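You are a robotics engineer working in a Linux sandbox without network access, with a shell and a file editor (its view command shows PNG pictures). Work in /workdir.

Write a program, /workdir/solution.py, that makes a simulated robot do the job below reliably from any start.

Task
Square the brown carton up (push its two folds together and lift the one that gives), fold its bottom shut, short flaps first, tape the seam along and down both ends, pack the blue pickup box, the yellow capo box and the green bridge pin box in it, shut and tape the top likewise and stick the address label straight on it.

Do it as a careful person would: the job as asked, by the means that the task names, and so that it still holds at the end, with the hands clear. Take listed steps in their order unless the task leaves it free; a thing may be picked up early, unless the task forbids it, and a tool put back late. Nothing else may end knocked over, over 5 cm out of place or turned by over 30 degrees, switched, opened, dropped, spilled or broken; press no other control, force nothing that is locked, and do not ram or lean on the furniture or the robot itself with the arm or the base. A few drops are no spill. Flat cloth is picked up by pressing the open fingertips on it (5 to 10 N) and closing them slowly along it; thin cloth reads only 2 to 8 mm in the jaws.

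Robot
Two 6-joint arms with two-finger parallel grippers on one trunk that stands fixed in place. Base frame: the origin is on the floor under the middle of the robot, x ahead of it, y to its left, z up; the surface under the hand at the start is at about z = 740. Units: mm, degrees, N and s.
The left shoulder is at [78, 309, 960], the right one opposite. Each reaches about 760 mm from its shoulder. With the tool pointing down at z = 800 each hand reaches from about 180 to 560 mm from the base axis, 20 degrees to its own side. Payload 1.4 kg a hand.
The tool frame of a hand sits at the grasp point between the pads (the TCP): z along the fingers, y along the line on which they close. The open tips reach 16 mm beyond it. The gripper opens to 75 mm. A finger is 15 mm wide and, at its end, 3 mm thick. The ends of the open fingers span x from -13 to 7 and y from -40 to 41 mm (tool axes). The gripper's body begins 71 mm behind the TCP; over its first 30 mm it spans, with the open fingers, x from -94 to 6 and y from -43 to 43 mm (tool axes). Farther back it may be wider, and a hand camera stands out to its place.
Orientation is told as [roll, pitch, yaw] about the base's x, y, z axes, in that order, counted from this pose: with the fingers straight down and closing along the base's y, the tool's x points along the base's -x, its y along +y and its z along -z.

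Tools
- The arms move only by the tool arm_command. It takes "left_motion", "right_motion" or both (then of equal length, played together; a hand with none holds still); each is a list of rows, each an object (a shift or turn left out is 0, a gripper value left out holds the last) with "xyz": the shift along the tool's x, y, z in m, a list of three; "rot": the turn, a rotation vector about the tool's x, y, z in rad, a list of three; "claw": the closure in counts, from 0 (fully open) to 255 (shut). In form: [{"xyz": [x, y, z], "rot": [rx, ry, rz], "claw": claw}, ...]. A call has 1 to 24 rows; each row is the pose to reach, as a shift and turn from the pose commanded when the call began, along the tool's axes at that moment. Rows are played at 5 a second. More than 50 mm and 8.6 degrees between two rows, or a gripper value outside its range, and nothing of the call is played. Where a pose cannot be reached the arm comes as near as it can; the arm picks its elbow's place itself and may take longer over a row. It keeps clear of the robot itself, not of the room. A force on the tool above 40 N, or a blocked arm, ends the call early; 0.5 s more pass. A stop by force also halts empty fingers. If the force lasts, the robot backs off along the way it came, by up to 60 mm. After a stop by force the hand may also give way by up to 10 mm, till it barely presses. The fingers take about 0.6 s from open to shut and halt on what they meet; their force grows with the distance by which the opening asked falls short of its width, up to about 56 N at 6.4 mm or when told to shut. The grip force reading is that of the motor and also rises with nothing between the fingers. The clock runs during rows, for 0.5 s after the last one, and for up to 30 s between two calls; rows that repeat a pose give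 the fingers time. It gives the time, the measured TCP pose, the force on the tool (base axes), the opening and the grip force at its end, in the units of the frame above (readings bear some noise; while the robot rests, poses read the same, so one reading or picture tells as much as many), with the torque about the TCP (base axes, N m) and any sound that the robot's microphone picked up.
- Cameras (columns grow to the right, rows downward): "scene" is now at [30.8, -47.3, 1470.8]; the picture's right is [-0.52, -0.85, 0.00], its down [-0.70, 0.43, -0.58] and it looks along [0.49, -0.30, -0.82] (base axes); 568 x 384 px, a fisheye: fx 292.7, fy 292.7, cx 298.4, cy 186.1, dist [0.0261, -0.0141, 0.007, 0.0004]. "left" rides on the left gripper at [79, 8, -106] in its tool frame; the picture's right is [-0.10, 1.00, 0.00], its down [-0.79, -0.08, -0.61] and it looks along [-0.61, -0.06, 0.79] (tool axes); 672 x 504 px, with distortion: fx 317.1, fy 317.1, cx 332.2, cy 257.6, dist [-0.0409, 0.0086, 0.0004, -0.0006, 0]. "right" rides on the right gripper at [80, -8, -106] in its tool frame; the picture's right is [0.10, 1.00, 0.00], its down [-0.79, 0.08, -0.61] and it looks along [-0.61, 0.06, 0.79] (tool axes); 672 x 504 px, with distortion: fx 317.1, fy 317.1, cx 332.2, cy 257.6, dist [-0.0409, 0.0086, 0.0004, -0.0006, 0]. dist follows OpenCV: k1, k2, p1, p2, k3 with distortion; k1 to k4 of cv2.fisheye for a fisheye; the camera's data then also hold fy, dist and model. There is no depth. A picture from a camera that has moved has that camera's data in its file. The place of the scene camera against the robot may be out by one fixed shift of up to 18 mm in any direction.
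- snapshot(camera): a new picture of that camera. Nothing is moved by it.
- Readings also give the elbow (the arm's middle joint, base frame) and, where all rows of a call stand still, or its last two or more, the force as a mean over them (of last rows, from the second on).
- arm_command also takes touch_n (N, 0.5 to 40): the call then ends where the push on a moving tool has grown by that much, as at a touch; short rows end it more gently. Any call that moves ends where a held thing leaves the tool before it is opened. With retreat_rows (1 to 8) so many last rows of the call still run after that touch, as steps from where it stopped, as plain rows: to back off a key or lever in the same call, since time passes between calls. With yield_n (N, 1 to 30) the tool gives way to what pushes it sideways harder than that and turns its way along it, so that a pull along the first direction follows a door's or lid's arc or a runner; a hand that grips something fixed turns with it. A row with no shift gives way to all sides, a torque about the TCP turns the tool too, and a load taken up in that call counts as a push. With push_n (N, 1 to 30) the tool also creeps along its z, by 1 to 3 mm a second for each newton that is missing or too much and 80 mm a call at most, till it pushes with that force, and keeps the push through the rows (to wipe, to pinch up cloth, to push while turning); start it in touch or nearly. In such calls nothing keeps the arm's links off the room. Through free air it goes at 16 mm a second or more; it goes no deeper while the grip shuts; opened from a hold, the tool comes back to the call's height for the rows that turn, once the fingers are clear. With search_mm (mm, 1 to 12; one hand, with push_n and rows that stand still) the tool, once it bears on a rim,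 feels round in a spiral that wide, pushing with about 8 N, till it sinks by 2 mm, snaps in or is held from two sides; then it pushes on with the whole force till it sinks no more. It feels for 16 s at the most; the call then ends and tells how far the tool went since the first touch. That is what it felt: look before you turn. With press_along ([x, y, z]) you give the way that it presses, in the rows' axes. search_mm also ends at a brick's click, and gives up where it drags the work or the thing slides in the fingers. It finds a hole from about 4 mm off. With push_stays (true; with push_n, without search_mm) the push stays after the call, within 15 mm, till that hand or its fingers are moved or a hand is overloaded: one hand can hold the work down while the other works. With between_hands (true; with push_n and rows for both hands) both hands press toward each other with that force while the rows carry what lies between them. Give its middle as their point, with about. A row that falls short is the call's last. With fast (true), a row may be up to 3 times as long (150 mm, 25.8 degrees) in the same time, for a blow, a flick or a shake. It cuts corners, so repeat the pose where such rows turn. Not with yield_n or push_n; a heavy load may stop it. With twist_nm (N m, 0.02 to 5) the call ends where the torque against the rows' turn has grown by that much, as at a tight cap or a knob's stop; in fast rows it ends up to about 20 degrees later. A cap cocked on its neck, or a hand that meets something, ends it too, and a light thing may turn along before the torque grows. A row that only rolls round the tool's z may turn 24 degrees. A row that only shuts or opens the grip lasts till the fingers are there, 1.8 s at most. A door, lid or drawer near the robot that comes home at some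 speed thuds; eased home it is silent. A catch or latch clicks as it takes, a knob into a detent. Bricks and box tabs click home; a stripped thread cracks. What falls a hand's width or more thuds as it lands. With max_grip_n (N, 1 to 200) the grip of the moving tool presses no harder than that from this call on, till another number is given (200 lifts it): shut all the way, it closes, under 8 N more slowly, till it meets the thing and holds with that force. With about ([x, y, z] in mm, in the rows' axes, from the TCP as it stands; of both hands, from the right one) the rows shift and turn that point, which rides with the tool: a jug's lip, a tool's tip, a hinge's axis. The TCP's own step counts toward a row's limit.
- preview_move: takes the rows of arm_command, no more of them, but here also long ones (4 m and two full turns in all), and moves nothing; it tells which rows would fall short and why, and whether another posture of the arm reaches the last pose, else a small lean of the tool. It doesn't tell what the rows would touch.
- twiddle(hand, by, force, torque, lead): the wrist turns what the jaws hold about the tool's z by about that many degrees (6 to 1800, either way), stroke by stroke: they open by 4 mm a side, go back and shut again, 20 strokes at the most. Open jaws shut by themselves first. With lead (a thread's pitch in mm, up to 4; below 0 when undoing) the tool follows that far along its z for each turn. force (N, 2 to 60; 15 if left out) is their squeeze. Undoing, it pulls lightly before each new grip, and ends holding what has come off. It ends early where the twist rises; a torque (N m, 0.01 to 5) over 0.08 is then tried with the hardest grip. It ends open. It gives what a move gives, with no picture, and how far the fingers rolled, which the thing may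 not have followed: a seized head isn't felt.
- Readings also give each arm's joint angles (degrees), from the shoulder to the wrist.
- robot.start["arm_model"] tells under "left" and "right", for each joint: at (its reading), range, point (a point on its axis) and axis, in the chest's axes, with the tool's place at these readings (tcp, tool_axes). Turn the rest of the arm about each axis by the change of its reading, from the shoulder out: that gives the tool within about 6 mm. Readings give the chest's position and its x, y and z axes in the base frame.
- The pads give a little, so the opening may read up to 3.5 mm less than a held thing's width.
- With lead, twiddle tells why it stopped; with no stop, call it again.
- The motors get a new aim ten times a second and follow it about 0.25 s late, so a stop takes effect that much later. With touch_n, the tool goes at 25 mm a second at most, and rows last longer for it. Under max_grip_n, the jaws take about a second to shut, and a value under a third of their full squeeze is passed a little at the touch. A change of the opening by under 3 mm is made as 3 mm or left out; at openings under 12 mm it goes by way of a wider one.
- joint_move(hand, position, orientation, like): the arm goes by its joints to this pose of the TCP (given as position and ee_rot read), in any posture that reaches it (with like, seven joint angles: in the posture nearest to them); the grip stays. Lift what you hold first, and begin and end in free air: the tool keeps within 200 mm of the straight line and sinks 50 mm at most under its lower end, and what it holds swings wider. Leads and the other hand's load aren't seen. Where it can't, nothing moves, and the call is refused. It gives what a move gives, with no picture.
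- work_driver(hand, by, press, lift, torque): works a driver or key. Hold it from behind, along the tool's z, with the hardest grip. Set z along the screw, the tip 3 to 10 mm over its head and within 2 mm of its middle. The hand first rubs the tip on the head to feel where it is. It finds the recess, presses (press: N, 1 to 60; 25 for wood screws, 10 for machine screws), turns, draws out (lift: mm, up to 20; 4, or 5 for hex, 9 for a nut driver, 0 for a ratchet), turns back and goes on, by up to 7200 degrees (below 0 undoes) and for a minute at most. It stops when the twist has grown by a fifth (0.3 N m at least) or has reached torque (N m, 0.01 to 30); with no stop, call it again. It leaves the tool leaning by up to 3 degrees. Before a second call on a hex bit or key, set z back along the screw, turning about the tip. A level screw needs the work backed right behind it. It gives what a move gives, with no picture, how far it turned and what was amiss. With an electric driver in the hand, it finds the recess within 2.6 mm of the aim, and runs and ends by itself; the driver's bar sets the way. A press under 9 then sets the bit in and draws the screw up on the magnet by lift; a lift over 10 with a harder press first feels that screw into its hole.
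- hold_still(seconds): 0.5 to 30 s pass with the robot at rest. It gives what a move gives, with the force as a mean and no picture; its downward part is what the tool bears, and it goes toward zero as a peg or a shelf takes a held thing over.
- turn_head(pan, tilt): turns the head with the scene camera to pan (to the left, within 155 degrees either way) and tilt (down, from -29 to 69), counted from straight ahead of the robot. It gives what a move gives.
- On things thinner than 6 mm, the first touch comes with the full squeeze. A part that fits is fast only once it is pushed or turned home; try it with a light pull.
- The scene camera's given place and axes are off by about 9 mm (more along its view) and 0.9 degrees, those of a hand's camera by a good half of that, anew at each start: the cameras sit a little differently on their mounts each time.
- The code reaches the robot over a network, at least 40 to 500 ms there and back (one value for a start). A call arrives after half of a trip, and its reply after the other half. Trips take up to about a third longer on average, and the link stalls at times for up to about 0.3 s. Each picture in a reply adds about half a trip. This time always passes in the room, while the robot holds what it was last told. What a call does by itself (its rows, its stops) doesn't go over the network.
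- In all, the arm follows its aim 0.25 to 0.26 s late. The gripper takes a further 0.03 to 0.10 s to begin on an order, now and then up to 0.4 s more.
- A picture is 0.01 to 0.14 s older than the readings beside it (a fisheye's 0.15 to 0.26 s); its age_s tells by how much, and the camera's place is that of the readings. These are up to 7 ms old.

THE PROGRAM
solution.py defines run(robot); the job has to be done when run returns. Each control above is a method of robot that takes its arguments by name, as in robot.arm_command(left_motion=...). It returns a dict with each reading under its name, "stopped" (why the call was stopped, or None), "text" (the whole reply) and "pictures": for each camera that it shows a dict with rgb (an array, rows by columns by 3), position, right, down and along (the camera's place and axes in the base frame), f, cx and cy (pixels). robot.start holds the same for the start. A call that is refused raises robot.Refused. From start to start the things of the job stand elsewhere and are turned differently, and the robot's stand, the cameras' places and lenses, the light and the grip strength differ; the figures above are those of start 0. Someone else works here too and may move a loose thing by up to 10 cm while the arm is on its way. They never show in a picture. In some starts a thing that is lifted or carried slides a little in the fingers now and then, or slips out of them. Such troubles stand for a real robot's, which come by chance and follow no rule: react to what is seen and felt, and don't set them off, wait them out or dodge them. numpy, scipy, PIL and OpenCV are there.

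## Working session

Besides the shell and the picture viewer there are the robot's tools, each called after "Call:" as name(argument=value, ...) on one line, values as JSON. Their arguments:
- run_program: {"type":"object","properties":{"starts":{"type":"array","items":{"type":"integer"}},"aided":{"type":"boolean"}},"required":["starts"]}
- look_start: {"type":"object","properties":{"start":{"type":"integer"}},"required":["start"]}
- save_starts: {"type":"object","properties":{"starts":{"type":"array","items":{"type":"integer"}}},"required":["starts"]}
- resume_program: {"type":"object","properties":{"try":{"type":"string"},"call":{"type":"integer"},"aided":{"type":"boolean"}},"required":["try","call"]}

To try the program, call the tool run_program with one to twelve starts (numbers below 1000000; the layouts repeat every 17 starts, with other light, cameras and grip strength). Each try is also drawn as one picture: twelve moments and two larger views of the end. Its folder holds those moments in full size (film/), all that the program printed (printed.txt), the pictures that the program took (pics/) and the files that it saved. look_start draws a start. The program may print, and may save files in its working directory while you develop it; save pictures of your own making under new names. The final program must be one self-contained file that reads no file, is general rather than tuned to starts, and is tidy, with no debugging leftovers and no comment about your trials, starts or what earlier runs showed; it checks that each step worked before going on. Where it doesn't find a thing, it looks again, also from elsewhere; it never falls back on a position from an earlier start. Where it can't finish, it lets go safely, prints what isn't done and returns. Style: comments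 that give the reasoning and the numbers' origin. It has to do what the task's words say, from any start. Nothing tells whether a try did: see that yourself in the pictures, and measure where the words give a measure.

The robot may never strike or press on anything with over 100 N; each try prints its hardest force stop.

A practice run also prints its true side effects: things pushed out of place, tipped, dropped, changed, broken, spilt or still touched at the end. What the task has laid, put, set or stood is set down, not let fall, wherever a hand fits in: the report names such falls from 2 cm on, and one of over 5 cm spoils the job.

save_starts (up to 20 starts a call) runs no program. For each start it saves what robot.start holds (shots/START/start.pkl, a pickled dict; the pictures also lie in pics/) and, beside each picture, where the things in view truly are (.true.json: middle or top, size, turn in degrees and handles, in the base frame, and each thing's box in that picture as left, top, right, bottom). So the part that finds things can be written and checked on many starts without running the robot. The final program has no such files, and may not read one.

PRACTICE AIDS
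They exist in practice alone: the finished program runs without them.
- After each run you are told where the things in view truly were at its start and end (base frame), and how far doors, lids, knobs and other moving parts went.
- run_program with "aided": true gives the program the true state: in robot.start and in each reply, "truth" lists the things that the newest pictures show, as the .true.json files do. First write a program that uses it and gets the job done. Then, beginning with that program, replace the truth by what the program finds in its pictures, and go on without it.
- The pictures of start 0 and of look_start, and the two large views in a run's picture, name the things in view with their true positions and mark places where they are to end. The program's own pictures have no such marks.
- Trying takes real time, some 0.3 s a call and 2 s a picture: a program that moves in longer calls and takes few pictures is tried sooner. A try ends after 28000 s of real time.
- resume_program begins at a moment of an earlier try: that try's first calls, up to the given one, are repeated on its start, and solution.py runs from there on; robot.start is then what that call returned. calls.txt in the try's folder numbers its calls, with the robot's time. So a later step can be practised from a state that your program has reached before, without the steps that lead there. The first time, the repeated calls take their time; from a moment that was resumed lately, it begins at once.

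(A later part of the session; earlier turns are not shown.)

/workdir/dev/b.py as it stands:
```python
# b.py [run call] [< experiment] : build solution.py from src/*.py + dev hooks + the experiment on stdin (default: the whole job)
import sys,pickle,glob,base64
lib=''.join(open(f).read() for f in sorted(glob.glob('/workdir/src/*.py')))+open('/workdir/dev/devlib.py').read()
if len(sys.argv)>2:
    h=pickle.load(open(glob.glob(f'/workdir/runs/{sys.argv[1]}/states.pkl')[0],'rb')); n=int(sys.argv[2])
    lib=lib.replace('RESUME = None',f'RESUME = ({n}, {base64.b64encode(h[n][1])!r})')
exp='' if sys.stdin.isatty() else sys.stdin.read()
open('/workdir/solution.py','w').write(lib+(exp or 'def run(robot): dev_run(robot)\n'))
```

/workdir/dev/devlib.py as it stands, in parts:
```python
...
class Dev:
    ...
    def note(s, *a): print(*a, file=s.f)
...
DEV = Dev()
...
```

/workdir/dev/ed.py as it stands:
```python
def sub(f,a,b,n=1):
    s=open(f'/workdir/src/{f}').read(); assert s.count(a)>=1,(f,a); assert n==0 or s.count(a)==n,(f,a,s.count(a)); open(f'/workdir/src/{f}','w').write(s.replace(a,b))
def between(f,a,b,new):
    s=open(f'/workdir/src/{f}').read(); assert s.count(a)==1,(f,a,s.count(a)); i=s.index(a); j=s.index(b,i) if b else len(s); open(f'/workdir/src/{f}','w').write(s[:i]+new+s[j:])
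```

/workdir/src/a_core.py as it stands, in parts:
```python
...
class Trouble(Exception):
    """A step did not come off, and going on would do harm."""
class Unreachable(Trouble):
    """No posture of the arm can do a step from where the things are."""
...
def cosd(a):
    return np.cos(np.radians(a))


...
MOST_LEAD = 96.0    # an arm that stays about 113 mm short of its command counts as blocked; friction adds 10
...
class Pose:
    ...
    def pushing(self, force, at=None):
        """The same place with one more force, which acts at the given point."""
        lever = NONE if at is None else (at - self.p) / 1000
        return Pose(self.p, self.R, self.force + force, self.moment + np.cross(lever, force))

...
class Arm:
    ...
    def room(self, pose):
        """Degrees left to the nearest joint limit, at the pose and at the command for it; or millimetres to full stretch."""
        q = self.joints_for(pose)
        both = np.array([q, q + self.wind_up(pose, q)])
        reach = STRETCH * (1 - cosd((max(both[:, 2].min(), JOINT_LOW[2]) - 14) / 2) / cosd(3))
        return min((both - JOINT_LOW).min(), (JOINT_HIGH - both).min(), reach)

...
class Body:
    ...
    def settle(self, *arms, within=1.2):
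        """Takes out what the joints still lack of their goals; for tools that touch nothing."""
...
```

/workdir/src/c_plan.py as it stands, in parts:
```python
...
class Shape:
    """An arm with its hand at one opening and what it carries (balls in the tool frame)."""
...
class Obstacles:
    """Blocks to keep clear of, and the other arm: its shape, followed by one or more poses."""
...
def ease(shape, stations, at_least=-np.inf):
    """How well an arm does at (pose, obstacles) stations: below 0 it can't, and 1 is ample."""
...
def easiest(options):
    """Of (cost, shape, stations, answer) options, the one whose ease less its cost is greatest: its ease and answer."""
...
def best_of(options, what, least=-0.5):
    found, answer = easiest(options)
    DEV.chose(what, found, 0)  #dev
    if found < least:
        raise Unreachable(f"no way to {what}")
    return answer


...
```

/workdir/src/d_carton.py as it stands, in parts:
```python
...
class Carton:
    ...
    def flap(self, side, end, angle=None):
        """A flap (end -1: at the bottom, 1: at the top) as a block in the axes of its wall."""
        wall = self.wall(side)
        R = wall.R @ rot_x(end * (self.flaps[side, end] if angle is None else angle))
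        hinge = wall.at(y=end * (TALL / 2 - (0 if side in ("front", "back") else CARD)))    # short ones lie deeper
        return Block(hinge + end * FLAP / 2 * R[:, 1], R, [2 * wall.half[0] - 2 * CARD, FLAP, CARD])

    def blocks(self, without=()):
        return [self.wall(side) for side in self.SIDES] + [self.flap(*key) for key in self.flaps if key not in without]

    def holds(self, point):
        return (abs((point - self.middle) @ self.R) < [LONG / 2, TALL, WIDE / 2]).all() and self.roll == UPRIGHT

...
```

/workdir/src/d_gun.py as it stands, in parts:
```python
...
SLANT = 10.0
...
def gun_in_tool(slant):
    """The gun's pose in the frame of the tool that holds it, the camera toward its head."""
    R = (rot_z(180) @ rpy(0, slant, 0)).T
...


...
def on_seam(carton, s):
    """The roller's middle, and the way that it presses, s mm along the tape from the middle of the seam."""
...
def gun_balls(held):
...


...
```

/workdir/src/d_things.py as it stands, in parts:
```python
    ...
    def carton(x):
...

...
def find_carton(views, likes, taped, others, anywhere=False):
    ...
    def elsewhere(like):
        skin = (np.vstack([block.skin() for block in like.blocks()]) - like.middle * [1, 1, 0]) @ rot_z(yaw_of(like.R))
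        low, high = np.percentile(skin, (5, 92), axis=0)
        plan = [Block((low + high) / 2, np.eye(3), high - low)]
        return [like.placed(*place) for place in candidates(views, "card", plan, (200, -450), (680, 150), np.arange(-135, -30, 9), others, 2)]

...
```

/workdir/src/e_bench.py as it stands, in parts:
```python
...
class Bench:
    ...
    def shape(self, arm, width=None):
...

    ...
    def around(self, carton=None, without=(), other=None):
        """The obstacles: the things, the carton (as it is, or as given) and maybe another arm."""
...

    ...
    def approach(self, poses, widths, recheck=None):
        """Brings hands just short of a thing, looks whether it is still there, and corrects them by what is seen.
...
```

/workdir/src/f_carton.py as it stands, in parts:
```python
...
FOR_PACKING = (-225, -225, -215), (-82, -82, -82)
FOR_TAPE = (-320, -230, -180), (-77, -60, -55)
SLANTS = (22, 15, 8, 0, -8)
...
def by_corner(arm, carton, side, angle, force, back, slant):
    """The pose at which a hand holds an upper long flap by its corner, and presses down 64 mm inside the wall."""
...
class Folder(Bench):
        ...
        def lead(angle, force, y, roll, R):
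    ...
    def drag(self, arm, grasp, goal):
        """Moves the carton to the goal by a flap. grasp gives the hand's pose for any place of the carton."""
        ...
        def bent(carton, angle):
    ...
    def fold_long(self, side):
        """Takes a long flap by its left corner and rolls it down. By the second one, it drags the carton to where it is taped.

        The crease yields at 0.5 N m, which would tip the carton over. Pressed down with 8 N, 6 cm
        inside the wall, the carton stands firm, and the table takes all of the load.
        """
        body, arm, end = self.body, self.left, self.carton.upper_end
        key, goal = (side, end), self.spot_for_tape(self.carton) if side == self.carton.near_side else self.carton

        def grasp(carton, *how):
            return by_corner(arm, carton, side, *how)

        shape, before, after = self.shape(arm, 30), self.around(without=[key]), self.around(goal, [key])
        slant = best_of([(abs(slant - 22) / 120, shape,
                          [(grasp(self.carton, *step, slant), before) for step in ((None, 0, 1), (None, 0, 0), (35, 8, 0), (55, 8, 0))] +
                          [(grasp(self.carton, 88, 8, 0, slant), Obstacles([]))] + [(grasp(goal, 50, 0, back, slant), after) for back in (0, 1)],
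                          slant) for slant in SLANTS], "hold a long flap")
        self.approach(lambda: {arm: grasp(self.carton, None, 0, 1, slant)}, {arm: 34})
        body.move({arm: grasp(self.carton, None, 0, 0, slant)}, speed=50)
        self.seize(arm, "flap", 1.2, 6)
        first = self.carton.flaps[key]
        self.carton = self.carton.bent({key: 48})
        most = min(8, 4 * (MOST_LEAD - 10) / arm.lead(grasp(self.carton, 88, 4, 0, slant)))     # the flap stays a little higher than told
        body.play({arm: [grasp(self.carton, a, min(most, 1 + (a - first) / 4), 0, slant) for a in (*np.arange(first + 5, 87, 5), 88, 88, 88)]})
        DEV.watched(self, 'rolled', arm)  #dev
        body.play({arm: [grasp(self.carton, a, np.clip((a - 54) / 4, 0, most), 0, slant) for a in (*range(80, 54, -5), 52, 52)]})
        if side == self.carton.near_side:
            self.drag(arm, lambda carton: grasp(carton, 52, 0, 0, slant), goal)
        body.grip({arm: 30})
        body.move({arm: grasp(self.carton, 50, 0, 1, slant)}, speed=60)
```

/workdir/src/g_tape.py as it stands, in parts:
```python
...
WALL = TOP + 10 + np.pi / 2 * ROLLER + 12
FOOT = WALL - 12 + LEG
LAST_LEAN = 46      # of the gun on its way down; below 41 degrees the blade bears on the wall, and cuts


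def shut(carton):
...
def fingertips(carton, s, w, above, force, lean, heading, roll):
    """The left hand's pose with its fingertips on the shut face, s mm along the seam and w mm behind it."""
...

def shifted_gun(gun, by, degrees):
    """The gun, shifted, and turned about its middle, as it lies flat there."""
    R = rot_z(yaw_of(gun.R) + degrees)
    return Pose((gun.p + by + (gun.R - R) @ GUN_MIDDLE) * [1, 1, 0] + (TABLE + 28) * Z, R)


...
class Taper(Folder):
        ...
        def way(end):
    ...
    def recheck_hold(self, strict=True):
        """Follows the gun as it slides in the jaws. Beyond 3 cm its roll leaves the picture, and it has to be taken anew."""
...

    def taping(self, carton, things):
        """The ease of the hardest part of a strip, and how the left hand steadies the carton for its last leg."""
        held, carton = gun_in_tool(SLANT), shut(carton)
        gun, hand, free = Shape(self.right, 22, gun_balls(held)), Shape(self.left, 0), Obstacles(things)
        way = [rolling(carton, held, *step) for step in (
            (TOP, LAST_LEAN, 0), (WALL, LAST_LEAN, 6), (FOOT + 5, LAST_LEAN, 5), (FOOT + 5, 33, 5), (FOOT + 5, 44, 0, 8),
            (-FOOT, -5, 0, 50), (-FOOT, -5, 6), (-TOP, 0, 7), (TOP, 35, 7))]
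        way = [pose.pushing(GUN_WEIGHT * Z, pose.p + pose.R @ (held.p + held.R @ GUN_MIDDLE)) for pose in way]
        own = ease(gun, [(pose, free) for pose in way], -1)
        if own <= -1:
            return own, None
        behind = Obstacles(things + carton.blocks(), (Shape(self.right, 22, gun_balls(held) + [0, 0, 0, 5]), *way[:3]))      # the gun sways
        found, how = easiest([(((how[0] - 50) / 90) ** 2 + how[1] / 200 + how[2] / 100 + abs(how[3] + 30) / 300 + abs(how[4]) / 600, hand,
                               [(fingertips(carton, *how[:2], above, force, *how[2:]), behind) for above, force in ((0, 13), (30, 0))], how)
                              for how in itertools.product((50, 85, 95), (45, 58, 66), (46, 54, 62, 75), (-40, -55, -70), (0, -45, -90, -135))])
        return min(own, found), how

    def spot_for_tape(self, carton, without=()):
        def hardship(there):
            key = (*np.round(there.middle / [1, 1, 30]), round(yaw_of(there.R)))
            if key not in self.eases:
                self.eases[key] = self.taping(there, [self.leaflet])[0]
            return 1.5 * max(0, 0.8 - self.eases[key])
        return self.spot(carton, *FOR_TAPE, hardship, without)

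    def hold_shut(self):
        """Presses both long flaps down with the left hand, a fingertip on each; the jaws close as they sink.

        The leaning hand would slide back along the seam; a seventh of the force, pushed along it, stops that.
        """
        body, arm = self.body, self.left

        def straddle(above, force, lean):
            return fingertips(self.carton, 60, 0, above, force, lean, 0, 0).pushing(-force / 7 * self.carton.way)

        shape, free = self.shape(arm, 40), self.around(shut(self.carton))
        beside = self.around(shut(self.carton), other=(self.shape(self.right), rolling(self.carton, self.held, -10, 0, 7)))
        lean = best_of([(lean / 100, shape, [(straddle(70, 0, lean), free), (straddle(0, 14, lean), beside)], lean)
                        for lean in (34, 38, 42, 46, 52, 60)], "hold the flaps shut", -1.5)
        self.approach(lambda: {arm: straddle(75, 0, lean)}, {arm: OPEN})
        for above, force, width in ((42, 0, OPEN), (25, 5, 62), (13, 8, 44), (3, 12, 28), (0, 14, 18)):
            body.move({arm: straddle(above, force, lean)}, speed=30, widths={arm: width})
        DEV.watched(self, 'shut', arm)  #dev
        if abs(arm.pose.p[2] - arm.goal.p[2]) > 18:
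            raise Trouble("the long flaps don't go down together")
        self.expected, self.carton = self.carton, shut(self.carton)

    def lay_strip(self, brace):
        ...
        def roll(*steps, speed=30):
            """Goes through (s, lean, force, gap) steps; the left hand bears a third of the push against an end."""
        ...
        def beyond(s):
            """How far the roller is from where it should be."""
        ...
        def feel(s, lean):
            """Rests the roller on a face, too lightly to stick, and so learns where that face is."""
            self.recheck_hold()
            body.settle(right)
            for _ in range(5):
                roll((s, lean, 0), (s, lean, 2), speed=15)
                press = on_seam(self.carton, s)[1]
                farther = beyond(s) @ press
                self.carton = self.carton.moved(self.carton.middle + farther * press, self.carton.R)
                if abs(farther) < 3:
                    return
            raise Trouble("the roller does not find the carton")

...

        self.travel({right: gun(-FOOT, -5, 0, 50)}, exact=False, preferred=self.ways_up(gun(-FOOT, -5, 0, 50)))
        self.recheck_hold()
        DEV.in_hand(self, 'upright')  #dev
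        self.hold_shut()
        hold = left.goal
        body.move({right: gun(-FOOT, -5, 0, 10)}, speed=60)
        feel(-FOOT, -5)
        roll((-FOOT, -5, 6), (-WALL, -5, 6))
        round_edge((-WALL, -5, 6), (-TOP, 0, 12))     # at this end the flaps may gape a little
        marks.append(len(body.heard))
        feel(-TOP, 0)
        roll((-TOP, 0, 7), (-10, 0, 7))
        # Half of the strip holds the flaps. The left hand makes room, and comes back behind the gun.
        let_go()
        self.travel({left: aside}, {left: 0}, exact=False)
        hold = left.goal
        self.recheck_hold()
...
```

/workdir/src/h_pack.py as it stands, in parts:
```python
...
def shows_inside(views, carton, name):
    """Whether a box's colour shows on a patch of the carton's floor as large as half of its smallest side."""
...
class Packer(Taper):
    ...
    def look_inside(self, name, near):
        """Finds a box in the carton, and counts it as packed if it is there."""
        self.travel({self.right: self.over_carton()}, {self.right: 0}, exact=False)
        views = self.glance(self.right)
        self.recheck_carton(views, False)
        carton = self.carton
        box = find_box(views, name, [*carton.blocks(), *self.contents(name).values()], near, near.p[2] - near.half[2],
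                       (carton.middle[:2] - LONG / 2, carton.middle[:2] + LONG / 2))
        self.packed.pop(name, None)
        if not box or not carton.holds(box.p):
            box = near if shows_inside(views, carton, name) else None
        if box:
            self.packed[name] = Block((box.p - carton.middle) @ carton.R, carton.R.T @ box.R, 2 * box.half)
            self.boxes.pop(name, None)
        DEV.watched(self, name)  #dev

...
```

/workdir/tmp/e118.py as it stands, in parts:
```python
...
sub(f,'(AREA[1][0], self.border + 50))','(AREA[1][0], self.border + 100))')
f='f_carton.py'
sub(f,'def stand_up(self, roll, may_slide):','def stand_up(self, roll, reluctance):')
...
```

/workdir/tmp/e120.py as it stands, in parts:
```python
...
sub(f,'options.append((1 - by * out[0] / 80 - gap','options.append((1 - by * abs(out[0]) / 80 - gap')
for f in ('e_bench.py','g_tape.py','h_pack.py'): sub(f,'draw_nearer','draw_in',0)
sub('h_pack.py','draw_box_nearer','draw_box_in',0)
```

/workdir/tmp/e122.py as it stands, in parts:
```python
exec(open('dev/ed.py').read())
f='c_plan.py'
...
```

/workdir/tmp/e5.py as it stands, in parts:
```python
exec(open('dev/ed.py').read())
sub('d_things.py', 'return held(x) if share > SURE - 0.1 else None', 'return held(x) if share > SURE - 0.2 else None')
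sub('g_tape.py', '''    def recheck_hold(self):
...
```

```bash
cd /workdir && cat src/i_run.py && sed -n '/^def ease/,/^def route/p' src/c_plan.py
```

```text
# --------------------------------------------------------------------- the job

MOST_TRIES = 7      # of one step


class Job(Packer):
    """Chooses each step by what it sees, so that one that failed comes up again."""

    def __init__(self, robot):
        super().__init__(robot)
        # By the steps' names: how often each was tried and broken off, and at which places of the carton it is hopeless.
        self.tries, self.failures, self.hopeless = collections.Counter(), collections.Counter(), collections.defaultdict(list)

    def by_try(self, name, *values):
        """The value for this try of a step; the last one holds for all later tries."""
        return values[min(self.tries[name], len(values) - 1)]

    def parking(self, which):
        name, goal = f"move the gun for the {which}", self.gun_spot()
        due = gun_apart(self.gun, goal) > self.by_try(name, 20, 35, 50, 70, 100, np.inf) or self.gun_room(self.gun) < 2 or propped(self.gun)
        yield name, due, lambda: self.shift_gun(goal)

    def clearing(self):
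        """The steps that take boxes out of the way: the left hand needs 6 cm beside the carton."""
        there = self.spot(self.carton.folded(90).placed(0, 0, 0, BOTTOM_UP), *FOR_SHORT_FLAPS, without=BOXES)
        zone = [Block(there.middle * [1, 1, 0] + TABLE * Z, rot_z(yaw_of(there.R)), [LONG + 120, WIDE + 30, 200])]
        for name, box in self.boxes.items():
            yield f"move the {name}", self.tries[f"move the {name}"] < 2 and room_between([box], zone) < 0, lambda: self.relay(name, zone)

    def in_place(self, name, due, step, where, fussy=False, awkward=lambda goal: False):
        """A step. If it is fussy, or hopeless as things stand, the carton is first moved to where that step goes best."""
        placing, self.dead_ends = "place the carton to " + name, self.hopeless[name] if due else []
        if due and self.tries[placing] < 2 * fussy + len(self.dead_ends):
            goal = where(self.carton)
            yield placing, off_place(self.carton, goal) > (15 if self.dead_ends else 35) or awkward(goal), lambda: self.place(goal)
        yield name, due, step

    def closing(self, end):
        """The steps that shut and tape an end: the name of each, whether it is due, and how to do it."""
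        carton, which = self.carton, "top" if end > 0 else "bottom"
        angles = {side: carton.flaps[side, end] for side in carton.SIDES}

        def hard_to_tape(goal):
            here, there = (self.taping(place, self.things(["gun"]))[0] for place in (carton, goal))
            return here < min(0.2, there - 0.2)

        yield from self.parking(which)
        if max(angles["front"], angles["back"]) < 30:
            for arm in (self.right, self.left):
                yield from self.in_place(f"fold the {arm.name} {which} flap", angles[arm.name] < 66, lambda: self.fold_short(arm), self.mid_table)
            for side in ("left", "right"):      # below 80 degrees, a short flap jams the long ones
                name = f"crease the {side} {which} flap"
                yield from self.in_place(name, angles[side] < self.by_try(name, 180, 82, 76), lambda: self.crease(side), self.spot_for_long_flaps)
        for side in (carton.far_side, carton.near_side):
            name = f"fold the {side} {which} flap"
            yield from self.in_place(name, angles[side] < self.by_try(name, 41, 35, 30), lambda: self.fold_long(side), self.spot_for_long_flaps, True)
        yield from self.in_place(f"tape the {which}", True, self.tape, self.spot_for_tape, True, hard_to_tape)

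    def steps(self):
        """All steps that are left, in their order."""
        carton, self.dead_ends = self.carton, []

        def turning(roll):
            name = f"turn the carton from {carton.roll} to {roll} degrees"
            if carton.roll == (roll + 90) % 360 and not (self.taped and (self.tries[name] > 3 or self.hopeless[name])):
                step = functools.partial(self.stand_up, roll, self.by_try(name, 0.3, 0.6, 0.9))
            else:
                step = functools.partial(self.tip_over, roll, self.by_try(name, 0.25, -0.5))
            return self.in_place(name, carton.roll != roll, step, self.mid_table)

        name = "move the carton away from the table's edge"
        brink = carton.square > 45 and carton.middle[0] < self.front + 45
        yield name, brink and self.tries[name] < 4, lambda: self.place(self.mid_table(carton))
        for name, box in self.boxes.items():
            step = f"lay the {name} flat"
            yield step, askew(box) and not carton.holds(box.p) and self.tries[step] < 3, lambda: self.relay(name)
        if not self.taped:
            if carton.roll == LYING:
                yield from self.parking("bottom")
                yield from self.clearing()
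                name = "square the carton up"
                yield name, carton.square < self.by_try(name, 74, 74, 55), lambda: self.square_up(self.by_try(name, 0, 0, 1.3, -1.3, 0, 2.5, -2.5))
            yield from turning(BOTTOM_UP)
            yield from self.closing(-1)
        if 1 not in self.taped:
            yield from turning(UPRIGHT)
            for name in BOXES:
                step = "pack the " + name
                yield from self.in_place(step, name not in self.packed, lambda: self.pack(name, self.tries[step] < 4), self.mid_table)
                if len(self.packed) == 1 and self.tries["make room"] < 3:
                    yield from self.in_place("make room", self.behind_seam(self.contents()[name])[1] > -19, lambda: self.shove(name), self.mid_table)
            yield from self.closing(1)
        yield from self.in_place("stick the label on", not self.stuck, self.stick_label, self.spot_for_tape)
        yield from self.in_place("smooth the label", not self.smoothed, self.smooth_label, self.spot_for_tape)
        if gun_apart(self.gun, self.gun_home) > 25:
            name = "make room for the gun"
            crowded = room_between(carton.blocks(), gun_blocks(self.gun_home)) < 35
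            yield name, self.tries[name] < 2 and crowded, lambda: self.place(self.spot(carton, *FOR_SHORT_FLAPS))
            yield "put the gun back", True, lambda: self.shift_gun(self.gun_home)

    def back_off(self, arm):
        """Moves a hand that is close to something by 5 cm, to where it has most room."""
        other = self.other(arm)
        shape, around = self.shape(arm), self.around(other=(self.shape(other), other.goal))
        ways = [arm.goal.shifted(50 * unit(up * Z - back * arm.goal.R[:, 2] + out * X))
                for up, back, out in ((0.3, 1, 0), (1, 1, 0), (1, 0, 0), (1, 0, 0.6))]
        ways = [way for way in ways if arm.room(way) > 0]
        if ways and around.spare(shape, arm.goal) < 15:
            self.body.move({arm: max(ways, key=lambda way: around.spare(shape, way))}, speed=50)

    def let_go(self):
        """After a step was broken off: slackens the arms, backs them off, and sets down what they carry."""
        body = self.body

        def slacken(arm):
            body.move({arm: arm.pose})
            if arm.load is not None:
                body.grip({arm: 0})
                if arm.width < 12:      # what it held has slipped out
                    arm.load, arm.weight, self.held = None, 0.0, None if arm is self.right else self.held

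        def release(arm):
            if arm.load is None:
                body.grip({arm: max(arm.width + 12, 20)}, max_grip_n=200)

        def withdraw(arm):
            if arm.load is None:
                self.travel({arm: lookout(arm)}, exact=False)

        for step, arm in itertools.product((slacken, release, self.back_off, withdraw), self.out_first()):
            with contextlib.suppress(Trouble, body.robot.Refused):      # the next move may still come off
                step(arm)
        for arm in body.arms:
            if self.held and arm is self.right:
                self.put_gun_down()
            elif arm.load is not None:
                take = self.carried[2]
                self.travel({arm: over(take)})
                self.put(arm, take, over(take).p - take.p)

    def work(self):
        """Does the job. Returns the step that it gave up on, if any."""
        name, shaken = None, 0
        while True:
            try:
                if shaken:
                    self.let_go()
                self.watch(thoroughly=shaken)
                name, step = next(((name, step) for name, due, step in self.steps() if due), (None, None))
                if not name or self.tries[name] >= MOST_TRIES:
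                    return name
                self.tries[name] += 1
                DEV.step(self, name)  #dev
                shaken = 0
                step()
                if self.expected:
                    self.carton, self.expected = self.expected, self.carton
            except (Trouble, self.body.robot.Refused) as trouble:
                print(f"{trouble}; letting go and looking again")
                DEV.note(DEV.n, 'TROUBLE', trouble)  #dev
                self.failures[name] += not shaken
                if isinstance(trouble, Unreachable) or not shaken and self.failures[name] % 3 == 0:
                    self.hopeless[name].append(self.carton)
                shaken += 1
                if shaken > 4:
                    return "get its hands free"

    def undone(self):
        return [stage for stage, done in (("square the carton up, fold its bottom shut and tape it", -1 in self.taped),
                                          *(("pack the " + name, name in self.packed) for name in BOXES),
                                          ("shut and tape the top", 1 in self.taped), ("stick the label on", self.smoothed)) if not done]


def run(robot):
    job = Job(robot)
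    try:
        job.survey()
        failed = job.work()
    except (Trouble, robot.Refused) as trouble:
        failed = f"look the station over ({trouble})"
    if failed:
        print(f"The robot could not {failed}. Not done: {'; '.join(job.undone() or [failed])}.")
    else:
        print("The carton is packed, taped and labelled.")
def ease(shape, stations, at_least=-np.inf):
    """How well an arm does at (pose, obstacles) stations: below 0 it can't, and 1 is ample."""
    worst = 1.0
    for pose, obstacles in stations:
        room = shape.arm.room(pose)
        worst = min(worst, room / 12, room / 2)
        if worst > at_least:
            # Since the fingertips touch, 3 mm to spare is the most that a working pose can have.
            worst = min(worst, obstacles.spare(shape, pose) / 6 + 0.6)
        if worst <= at_least:
            break
    return worst


def easiest(options):
    """Of (cost, shape, stations, answer) options, the one whose ease less its cost is greatest: its ease and answer."""
    score, best = -np.inf, (-np.inf, None)
    for cost, shape, stations, answer in sorted(options, key=lambda option: option[0]):
        if 1 - cost <= score:
            break
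        found = ease(shape, stations, score + cost)
        if found - cost > score:
            score, best = found - cost, (found, answer)
            DEV.best = shape, stations, answer  #dev
    return best


def best_of(options, what, least=-0.5):
    found, answer = easiest(options)
    DEV.chose(what, found, 0)  #dev
    if found < least:
        raise Unreachable(f"no way to {what}")
    return answer


def route(shape, obstacles, first, last, preferred=()):
```

```bash
cd /workdir && cat > tmp/e119.py <<'EOF'
exec(open('dev/ed.py').read())
sub('f_carton.py', "FOR_TAPE = (-320, -230, -180), (-77, -60, -55)", "FOR_TAPE = (-270, -220, -180), (-64, -56, -50)")
sub('f_carton.py', "MOST_LEAD - 10) / arm.lead(grasp(self.carton, 88, 4, 0, slant)))", "MOST_LEAD - 14) / arm.lead(grasp(self.carton, 88, 4, 0, slant)))")
between('f_carton.py', "        key, goal = (side, end), self.spot_for_tape(self.carton) if side == self.carton.near_side else self.carton\n",
        "        self.approach(lambda: {arm: grasp(self.carton, None, 0, 1, slant)}, {arm: 34})",
'''        key, shape = (side, end), self.shape(arm, 30)
        goals = [(0, self.spot_for_tape(self.carton))] * (side == self.carton.near_side) + [(1.2, self.carton)]

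        def grasp(carton, *how):
            return by_corner(arm, carton, side, *how)

        before, options = self.around(without=[key]), []
        for (cost, goal), slant in itertools.product(goals, SLANTS):
            after = self.around(goal, [key])
            stations = [(grasp(self.carton, *step, slant), before) for step in ((None, 0, 1), (None, 0, 0), (35, 8, 0), (55, 8, 0))]
            stations += [(grasp(self.carton, 88, 8, 0, slant), Obstacles([]))] + [(grasp(goal, 50, 0, back, slant), after) for back in (0, 1)]
            options.append((cost + abs(slant - 22) / 120, shape, stations, (goal, slant)))
        goal, slant = best_of(options, "hold a long flap")
''')
EOF
cat dev/ed.py; python3 tmp/e119.py; sed -n '/def fold_long/,$p' src/f_carton.py
```

```text
def sub(f,a,b,n=1):
    s=open(f'/workdir/src/{f}').read(); assert s.count(a)>=1,(f,a); assert n==0 or s.count(a)==n,(f,a,s.count(a)); open(f'/workdir/src/{f}','w').write(s.replace(a,b))
def between(f,a,b,new):
    s=open(f'/workdir/src/{f}').read(); assert s.count(a)==1,(f,a,s.count(a)); i=s.index(a); j=s.index(b,i) if b else len(s); open(f'/workdir/src/{f}','w').write(s[:i]+new+s[j:])
    def fold_long(self, side):
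        """Takes a long flap by its left corner and rolls it down. By the second one, it drags the carton to where it is taped.

        The crease yields at 0.5 N m, which would tip the carton over. Pressed down with 8 N, 6 cm
        inside the wall, the carton stands firm, and the table takes all of the load.
        """
        body, arm, end = self.body, self.left, self.carton.upper_end
        key, shape = (side, end), self.shape(arm, 30)
        goals = [(0, self.spot_for_tape(self.carton))] * (side == self.carton.near_side) + [(1.2, self.carton)]

        def grasp(carton, *how):
            return by_corner(arm, carton, side, *how)

        before, options = self.around(without=[key]), []
        for (cost, goal), slant in itertools.product(goals, SLANTS):
            after = self.around(goal, [key])
            stations = [(grasp(self.carton, *step, slant), before) for step in ((None, 0, 1), (None, 0, 0), (35, 8, 0), (55, 8, 0))]
            stations += [(grasp(self.carton, 88, 8, 0, slant), Obstacles([]))] + [(grasp(goal, 50, 0, back, slant), after) for back in (0, 1)]
            options.append((cost + abs(slant - 22) / 120, shape, stations, (goal, slant)))
        goal, slant = best_of(options, "hold a long flap")
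        self.approach(lambda: {arm: grasp(self.carton, None, 0, 1, slant)}, {arm: 34})
        body.move({arm: grasp(self.carton, None, 0, 0, slant)}, speed=50)
        self.seize(arm, "flap", 1.2, 6)
        first = self.carton.flaps[key]
        self.carton = self.carton.bent({key: 48})
        most = min(8, 4 * (MOST_LEAD - 14) / arm.lead(grasp(self.carton, 88, 4, 0, slant)))     # the flap stays a little higher than told
        body.play({arm: [grasp(self.carton, a, min(most, 1 + (a - first) / 4), 0, slant) for a in (*np.arange(first + 5, 87, 5), 88, 88, 88)]})
        DEV.watched(self, 'rolled', arm)  #dev
        body.play({arm: [grasp(self.carton, a, np.clip((a - 54) / 4, 0, most), 0, slant) for a in (*range(80, 54, -5), 52, 52)]})
        if side == self.carton.near_side:
            self.drag(arm, lambda carton: grasp(carton, 52, 0, 0, slant), goal)
        body.grip({arm: 30})
        body.move({arm: grasp(self.carton, 50, 0, 1, slant)}, speed=60)
```

```bash
cd /workdir && cat > tmp/e119b.py <<'EOF'
exec(open('dev/ed.py').read())
sub('f_carton.py', "+ [(1.2, self.carton)]", "+ [(1, self.carton)]")
sub('f_carton.py', '''        if side == self.carton.near_side:
            self.drag(arm, lambda carton: grasp(carton, 52, 0, 0, slant), goal)
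''', '''        self.drag(arm, lambda carton: grasp(carton, 52, 0, 0, slant), goal.bent({key: 48}))
''')
sub('d_things.py', "np.arange(-135, -30, 9)", "np.arange(-171, 0, 9)")
# taping
sub('g_tape.py', '''def shifted_gun(gun, by, degrees):''', '''def straddling(carton, above, force, lean):
    """The left hand's pose with a fingertip on each long flap. Leaning, it would slide back; a seventh of its force stops that."""
    return fingertips(carton, 60, 0, above, force, lean, 0, 0).pushing(-force / 7 * carton.way)


def shifted_gun(gun, by, degrees):''')
sub('g_tape.py', '''LAST_LEAN = 46      # of the gun on its way down; below 41 degrees the blade bears on the wall, and cuts
''', '''LAST_LEAN = 46      # of the gun on its way down; below 41 degrees the blade bears on the wall, and cuts
HOLD_LEANS = (34, 38, 42, 46, 52, 60)       # of the hand that holds the flaps down; the less it leans, the harder it can press
''')
between('g_tape.py', "    def taping(self, carton, things):", "        held, carton = gun_in_tool(SLANT), shut(carton)",
'''    def taping(self, carton, things):
        """The ease of the hardest part of a strip, and how the left hand steadies the carton for its last leg.

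        The table's friction is about 0.35, so it takes 11 N on top of the carton to keep it from sliding
        under the roller. If that force bears near a corner, the carton swings round it.
        """
''')
between('g_tape.py', "        behind = Obstacles(things + carton.blocks(), (Shape(self.right, 22", "    def spot_for_tape(",
'''        force = max((4 * MOST_LEAD / self.left.lead(straddling(carton, 0, 4, lean)) for lean in HOLD_LEANS
                     if min(self.left.room(straddling(carton, *step, lean)) for step in ((70, 0), (0, 14))) > 3), default=0)
        behind = Obstacles(things + carton.blocks(), (Shape(self.right, 22, gun_balls(held) + [0, 0, 0, 5]), *way[:3]))      # the gun sways
        options = []
        for s, w, *how in itertools.product((50, 68, 85, 95), (45, 58, 66), (46, 54, 62, 75), (-40, -55, -70), (0, -45, -90, -135)):
            swing = max(0, s + w - 125) / 40
            options.append((swing + (s - 50) / 300 + w / 200 + how[0] / 100 + abs(how[1] + 30) / 300 + abs(how[2]) / 600, hand,
                            [(fingertips(carton, s, w, *step, *how), behind) for step in ((0, 13), (30, 0))], (swing, s, w, *how)))
        found, (swing, *brace) = easiest(options)
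        return min(own, found, 1 - swing, max((force - 10.5) / 2.5, -0.5)), brace

''')
between('g_tape.py', '''        """Presses both long flaps down with the left hand, a fingertip on each; the jaws close as they sink.''', "        shape, free = self.shape(arm, 40), self.around(shut(self.carton))",
'''        """Presses both long flaps down with the left hand; the jaws close as they sink."""
        body, arm = self.body, self.left

        def straddle(*how):
            return straddling(self.carton, *how)

''')
sub('g_tape.py', '''lean = best_of([(lean / 100, shape, [(straddle(70, 0, lean), free), (straddle(0, 14, lean), beside)], lean)
                        for lean in (34, 38, 42, 46, 52, 60)], "hold the flaps shut", -1.5)''',
'''lean = best_of([(lean / 12, shape, [(straddle(70, 0, lean), free), (straddle(0, 14, lean), beside)], lean) for lean in HOLD_LEANS],
                       "hold the flaps shut", -1.5)''')
sub('g_tape.py', '''            self.recheck_hold()
            body.settle(right)
            for _ in range(5):
                roll((s, lean, 0), (s, lean, 2), speed=15)
                press = on_seam(self.carton, s)[1]
''', '''            self.recheck_hold()
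            body.settle(right)
            known = self.carton
            for _ in range(5):
                roll((s, lean, 0), (s, lean, 2), speed=15)
                press = on_seam(self.carton, s)[1]
''')
sub('g_tape.py', '''            raise Trouble("the roller does not find the carton")''', '''            self.carton = known
            raise Trouble("the roller does not find the carton")''')
sub('g_tape.py', '''        roll((-FOOT, -5, 6), (-WALL, -5, 6))
''', '''        roll((-FOOT, -5, 5.5), (-WALL, -5, 5.5))
        if beyond(-WALL) @ self.carton.way > 25:
            raise Unreachable("the carton slides away under the roller")
''')
EOF
python3 tmp/e119b.py; sed -n '/^class Carton/,$p' src/d_carton.py | sed -n '/def set_down/,/^    def [a-z]*(/p'; grep -n "def bent" -A4 src/d_carton.py; grep -n "def off_place" -A6 src/*.py; grep -n "class Unreachable" -B3 -A3 src/*.py
```

```text
    def set_down(self, middle, R, above=0.0):
        """The carton standing on the table with these axes, its middle over the given point."""
        middle = np.array([middle[0], middle[1], 0.0])
        return self.moved(middle + (TABLE + above - self.moved(middle, R).lowest) * Z, R)

    def placed(self, x, y, yaw, roll=None):
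40:    def bent(self, flaps):
41-        return Carton(self.p, self.R, self.square, {**self.flaps, **flaps})
42-
43-    @property
44-    def upper_end(self):
src/e_bench.py:42:def off_place(carton, goal):
src/e_bench.py-43-    """How far the carton is from the goal, in mm; a degree counts as three."""
src/e_bench.py-44-    return max(np.linalg.norm((carton.middle - goal.middle)[:2]), 3 * abs(yaw_of(carton.R) - yaw_of(goal.R)))
src/e_bench.py-45-
src/e_bench.py-46-
src/e_bench.py-47-class Bench:
src/e_bench.py-48-    """What is known of the things on the table, the looks that keep it true, and moves that keep clear of them."""
src/a_core.py-20-    """A step did not come off, and going on would do harm."""
src/a_core.py-21-
src/a_core.py-22-
src/a_core.py:23:class Unreachable(Trouble):
src/a_core.py-24-    """No posture of the arm can do a step from where the things are."""
src/a_core.py-25-
src/a_core.py-26-
```

```bash
cd /workdir && cat > tmp/e119c.py <<'EOF'
exec(open('dev/ed.py').read())
sub('f_carton.py', "slant), goal.bent({key: 48}))", "slant), goal)")
sub('g_tape.py', '''lean = best_of([(lean / 12, shape, [(straddle(70, 0, lean), free), (straddle(0, 14, lean), beside)], lean) for lean in HOLD_LEANS],
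                       "hold the flaps shut", -1.5)''',
'''lean = max(HOLD_LEANS, key=lambda lean: min(0.25, ease(shape, [(straddle(70, 0, lean), free), (straddle(0, 14, lean), beside)])))
        DEV.note('hold lean', lean, round(4 * MOST_LEAD / arm.lead(straddle(0, 4, lean)), 1))  #dev''')
sub('h_pack.py', '''        if not box or not carton.holds(box.p):
            box = near if shows_inside(views, carton, name) else None
''', '''        if not box or not carton.holds(box.p) or box.R[2, 2] < cosd(6):     # in the carton's shade, a leaning fit is a poor guess
            box = near if shows_inside(views, carton, name) else None
''')
EOF
python3 tmp/e119c.py; sed -n '/def shove/,/def stick_label/p' src/h_pack.py; grep -n "box blue\|inside\|make room\|TROUBLE" runs/118_start136/log.txt | head -40
```

```text
    def shove(self, name):
        """Pushes a box in the carton against its near wall, and 4 mm on, for the arm's give."""
        body, arm, way = self.body, self.right, self.carton.way
        self.look_inside(name, self.contents()[name])
        if name not in self.packed:
            return
        box, far = self.contents()[name], np.cross(way, Z)
        middle, back = self.behind_seam(box)
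        behind, end = min(back + 17, 52), 2 * box.half[1] - WIDE / 2 + 4

        def tips(w, up):
            lean = np.interp(w, (-10, 47), (3, 15))     # so the hand's body keeps to the middle
            return tip_at(self.carton.middle + w * far + 4 * way + (box.p[2] + box.half[2] + up - self.carton.middle[2]) * Z, leaning(far, lean, -way))

        body.move({arm: [Pose(tips(0.45 * behind, 110).p, tips(0.45 * behind, 0).R), tips(behind, 15), tips(behind, -12)]}, speed=60)
        body.move({arm: [tips((behind + end) / 2, -12).pushing(-0.4 * far), tips(end, -12).pushing(-0.7 * far)]}, speed=40)
        body.settle(arm, within=3)
        body.move({arm: [tips(end + 8, 10), tips(0, 160)]}, speed=80)
        self.look_inside(name, Block(box.p + (box.half[1] - WIDE / 2 + 2 - middle) * far, box.R, 2 * box.half))

    # ---------------------------------------------------------------- the label

    def dab(self, s, up, force, lean, heading, spin):
        """The right hand's pose with its shut fingertips on the seam."""
        way = self.carton.way
        spot = self.carton.middle + s * way + (FACE + up) * Z
        return touching(spot, -Z, leaning(rot_z(heading) @ way, lean, -way) @ rot_z(spin)).pushing(-force * Z, spot)

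    def dabbing(self, places, other=None):
        shape, around = self.shape(self.right, 0), self.around(other=other)
        return best_of([(abs(how[0] - 25) / 100 + abs(how[1]) / 200, shape, [(self.dab(*place, *how), around) for place in places], how)
                        for how in itertools.product((15, 25, 35, 45), range(-90, 31, 30), range(-180, 180, 45))], "press the label on")

    def press(self, places, how):
        """Presses on the seam at each place in turn, and stays on the last; wiping would drag the carton along."""
        body, arm = self.body, self.right
        for k, s in enumerate(places):
            body.move({arm: [self.dab(s, 14, 0, *how) for s in places[max(k - 1, 0):k + 1]]}, speed=60)
            body.move({arm: [self.dab(s, 0, force, *how) for force in (0, 6)]}, speed=20)

    def stick_label(self):
3:box blue pickup box (100, 52, 36) [304.5  95.3  32.5   3.6] 0.84
9:box blue pickup box [100.  52.  36.] [304.4  95.2  32.5   0.6] 0.84
20:box blue pickup box [100.  52.  36.] [302.8  94.2  32.6   1.7] 0.78
37:box blue pickup box [100.  52.  36.] [303.1  93.9  32.7   2. ] 0.79
50:63 TROUBLE no way to move the green bridge pin box
56:box blue pickup box [100.  52.  36.] [303.4  94.7  32.4   0.4] 0.79
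69:76 TROUBLE no way to move the green bridge pin box
75:box blue pickup box [100.  52.  36.] [304.1  95.   32.4   0.6] 0.79
108:box blue pickup box [100.  52.  36.] [304.9  94.1  32.9  -1.1] 0.86
130:box blue pickup box [100.  52.  36.] [304.1  95.   32.7   1.1] 0.83
151:box blue pickup box [100.  52.  36.] [303.1  95.   32.7   2.4] 0.75
152:box blue pickup box (100, 52, 36) [303.2  95.   32.7   2.4] 0.77
181:box blue pickup box [100.  52.  36.] [304.6  94.4  32.9   0.9] 0.86
211:box blue pickup box [100.  52.  36.] [304.4  95.   32.8   0.9] 0.78
231:box blue pickup box [100.  52.  36.] [303.9  94.7  32.7   1.6] 0.8
253:box blue pickup box [100.  52.  36.] [303.6  94.7  32.6   1.3] 0.76
272:box blue pickup box [100.  52.  36.] [304.2  94.3  32.9   1.4] 0.83
292:box blue pickup box [100.  52.  36.] [304.3  94.4  32.9   1.3] 0.82
348:box blue pickup box [100.  52.  36.] [302.8  93.6  32.6   1.9] 0.82
361:box blue pickup box [100.  52.  36.] [303.4  93.4  32.6   2. ] 0.78
379:box blue pickup box [100.  52.  36.] [303.8  94.8  32.9   1.3] 0.77
397:box blue pickup box [100.  52.  36.] [304.1  94.9  32.8   1. ] 0.8
412:box blue pickup box [100.  52.  36.] [303.9  95.1  32.9   1.1] 0.76
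422:box blue pickup box [100.  52.  36.] [304.4  96.1  32.5   1.4] 0.94
433:box blue pickup box [100.  52.  36.] [ 417.8 -220.5   97.3   -1.6] 0.86
443:== 504 make room #1 (758 s)
447:box blue pickup box [100.  52.  36.] [ 417.2 -219.4   97.5   -0.4] 0.88
452:box blue pickup box [100.  52.  36.] [ 357.9 -229.1   97.2   -0.1] 0.4
453:box blue pickup box (100, 52, 36) [ 360.8 -229.4   98.5    0.3] 0.62
454:box blue pickup box (100, 36, 52) [ 356.  -228.3   97.8   -1.3] 0.56
455:box blue pickup box (52, 36, 100) [ 372.  -247.5   97.1   -0.2] 0.44
456:box blue pickup box (100, 52, 36) [ 359.6 -224.9  101.1    5.8    7.8   22. ] 0.71
457:box blue pickup box (100, 36, 52) [ 362.6 -228.5   96.4   10.5   -9.7   -7.1] 0.73
486:546 TROUBLE no way to pack the yellow capo box
516:580 TROUBLE no way to pack the yellow capo box
```

```bash
cd /workdir && export OMP_NUM_THREADS=1 OPENBLAS_NUM_THREADS=1 && python3 dev/b.py < /dev/null && cat dev/dryall.sh && cat tmp/g1.py && timeout 560 bash dev/dryall.sh 2>&1 | tail -60
```

```text
export OMP_NUM_THREADS=1 OPENBLAS_NUM_THREADS=1; cd /workdir
(timeout 570 dev/py tmp/dry.py 0 1 2 3 4 5 6 7 16 > tmp/d0.txt 2>&1 & timeout 570 dev/py tmp/dry.py 8 9 10 11 12 13 14 15 > tmp/d1.txt 2>&1; wait); cat tmp/d0.txt tmp/d1.txt | grep -v letting | paste -s -d,
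for n in $(seq 0 16); do grep -B1 TROUBLE tmp/dry$n.txt | grep -v '^--' | head -2 | sed "s/^/$n: /" | cut -c1-200; done
# dry run from a saved step of a real run: g1.py run call [steps]
from off import *
run,call=sys.argv[1],int(sys.argv[2]); most=int(sys.argv[3]) if len(sys.argv)>3 else 3
name,st=pickle.load(open(f'/workdir/runs/{run}/states.pkl','rb'))[call]
job=make_dry(loads(st)['job']); n=[0]; t0=time.time()
def step(j,name):
    n[0]+=1; print('==',name,j.tries[name],round(time.time()-t0),'gun',I(j.gun.p+j.gun.R@GUN_MIDDLE),round(yaw_of(j.gun.R)),{k[0]:I(b.p) for k,b in j.boxes.items()})
    if n[0]>most: raise SystemExit
DEV.step=step
note=DEV.note; DEV.note=lambda *a: None if str(a[0]).strip() in ('dry spot',) or (a[0]=='route' and a[2]==0 and not job.right.weight) or str(a[0]).startswith('  ') else note(*a)
print(job.work())
```

```bash
cd /workdir && sleep 12; cat tmp/d0.txt tmp/d1.txt | grep -v letting | paste -s -d,; for n in $(seq 0 16); do echo "$n: $(stat -c %y tmp/dry$n.txt | cut -c12-19) $(grep -c TROUBLE tmp/dry$n.txt) $(grep -h 'choose brace' tmp/dry$n.txt | tr '\n' ' ') $(grep -h 'hold lean' tmp/dry$n.txt | tr '\n' ' ') $(grep -c 'place the carton' tmp/dry$n.txt)"; done; cat tmp/dry.py
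```

```text
0 None 60 4071,1 None 64 4089,2 None 56 4147,3 None 44 4082,4 None 148 4160,5 None 83 4119,6 None 49 3886,8 None 85 4189,9 stuck 50 735,10 None 67 4004,11 None 75 4099,12 None 68 4099,13 None 95 4081,14 None 60 4054
0: 15:55:31 0 choose brace 1.0 [50, 66, 62, -40, -45] choose brace 1.0 [50, 58, 54, -40, -45]  hold lean 38 14.7 hold lean 34 15.6  0
1: 15:56:35 0 choose brace 1.0 [50, 58, 62, -40, -45] choose brace 1.0 [68, 45, 54, -40, -45]  hold lean 38 13.7 hold lean 34 14.4  0
2: 15:57:31 0 choose brace 1.0 [50, 58, 62, -40, -45] choose brace 1.0 [50, 58, 54, -40, -45]  hold lean 38 14.6 hold lean 34 15.5  0
3: 15:58:15 0 choose brace 1.0 [50, 58, 62, -40, -45] choose brace 1.0 [68, 45, 54, -40, -45]  hold lean 38 14.5 hold lean 34 15.4  0
4: 16:00:43 0 choose brace 0.97 [68, 58, 75, -55, 0] choose brace 0.99 [50, 66, 75, -55, 0]  hold lean 34 14.7 hold lean 34 14.3  0
5: 16:02:06 0 choose brace 1.0 [50, 58, 54, -40, -45] choose brace 1.0 [50, 45, 54, -40, -45]  hold lean 38 13.1 hold lean 34 13.8  0
6: 16:02:54 0 choose brace 1.0 [50, 58, 62, -40, -45] choose brace 1.0 [50, 58, 54, -40, -45]  hold lean 38 14.0 hold lean 34 14.8  0
7: 16:04:00 0 choose brace 0.95 [68, 58, 62, -40, -45]  hold lean 42 12.9  0
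8: 15:55:56 0 choose brace 1.0 [50, 58, 62, -40, -45] choose brace 0.3 [95, 58, 62, -40, -90]  hold lean 38 13.3 hold lean 34 14.1  0
9: 15:56:47 4   4
10: 15:57:54 2 choose brace 1.0 [50, 66, 62, -40, -135] choose brace 1.0 [50, 58, 62, -40, -45]  hold lean 38 14.7 hold lean 34 15.6  0
11: 15:59:09 0 choose brace 1.0 [68, 45, 62, -40, -45] choose brace 0.99 [50, 45, 54, -40, -45]  hold lean 34 14.8 hold lean 34 14.3  0
12: 16:00:17 0 choose brace 1.0 [50, 66, 54, -40, -45] choose brace 1.0 [50, 45, 54, -40, -45]  hold lean 38 13.7 hold lean 34 14.4  0
13: 16:01:52 0 choose brace 1.0 [50, 58, 54, -40, -45] choose brace 1.0 [50, 58, 46, -40, -45]  hold lean 34 14.2 hold lean 34 13.8  0
14: 16:02:52 0 choose brace 1.0 [50, 58, 62, -40, -45] choose brace 1.0 [50, 58, 54, -40, -45]  hold lean 38 13.6 hold lean 34 14.3  0
15: 16:04:00 0 choose brace 1.0 [68, 45, 62, -40, -45]  hold lean 38 13.3  0
16: 12:54:49 0 choose brace 1.0 (85, 66, 54, -40, -45)   0
# dry run of the whole job on layouts; draws tmp/plan{n}.png
from off import *
def draw(im,blocks,col,th=1):
    for b in blocks:
        P=b.skin()[:,:2]; cv2.polylines(im,[cv2.convexHull(np.c_[(400-P[:,1])*.36,(820-P[:,0])*.36].astype(np.int32))],True,col,th,cv2.LINE_AA)
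for n in map(int,sys.argv[1:]):
    job=make_dry(loads(open(f'/workdir/tmp/job{n}.pkl','rb').read())['job'])
    f=open(f'/workdir/tmp/dry{n}.txt','w',buffering=1); DEV.note=lambda *a:print(*a,file=f)
    t0=DEV.t0=time.time(); DEV.states={}; im=np.full((260,430,3),255,np.uint8); cv2.putText(im,str(n),(4,250),0,.7,(0,0,0),2)
    draw(im,job.things()+job.neighbours()[:2]+[Block([job.front+280,job.border-408,0],np.eye(3),[560,816,1])],(0,0,0)); draw(im,job.carton.blocks(),(190,190,190))
    def step(j,name):
        DEV.note(f'== {name} #{j.tries[name]} ({time.time()-t0:.0f} s) {brief(j.carton,False)}')
        col=next((c for k,c in (('fold the left b',(0,160,0)),('fold the back',(255,0,0)),('tape the',(0,0,255)),('stand',(0,160,255))) if name.startswith(k)),None)
        if col: draw(im,[j.carton.wall(s) for s in Carton.SIDES],col)
        if 'tape the' in name: draw(im,gun_blocks(j.gun),(200,0,200))
        if j.tries[name]>4: raise SystemExit
    DEV.step=step
    try: r=job.work()
    except SystemExit: r='stuck'
    except Exception: r='crash'; DEV.note(traceback.format_exc())
    DEV.note('END',r,job.body.robot.rows); print(n,r,round(time.time()-t0),job.body.robot.rows,flush=True); cv2.imwrite(f'/workdir/tmp/plan{n}.png',im)
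```

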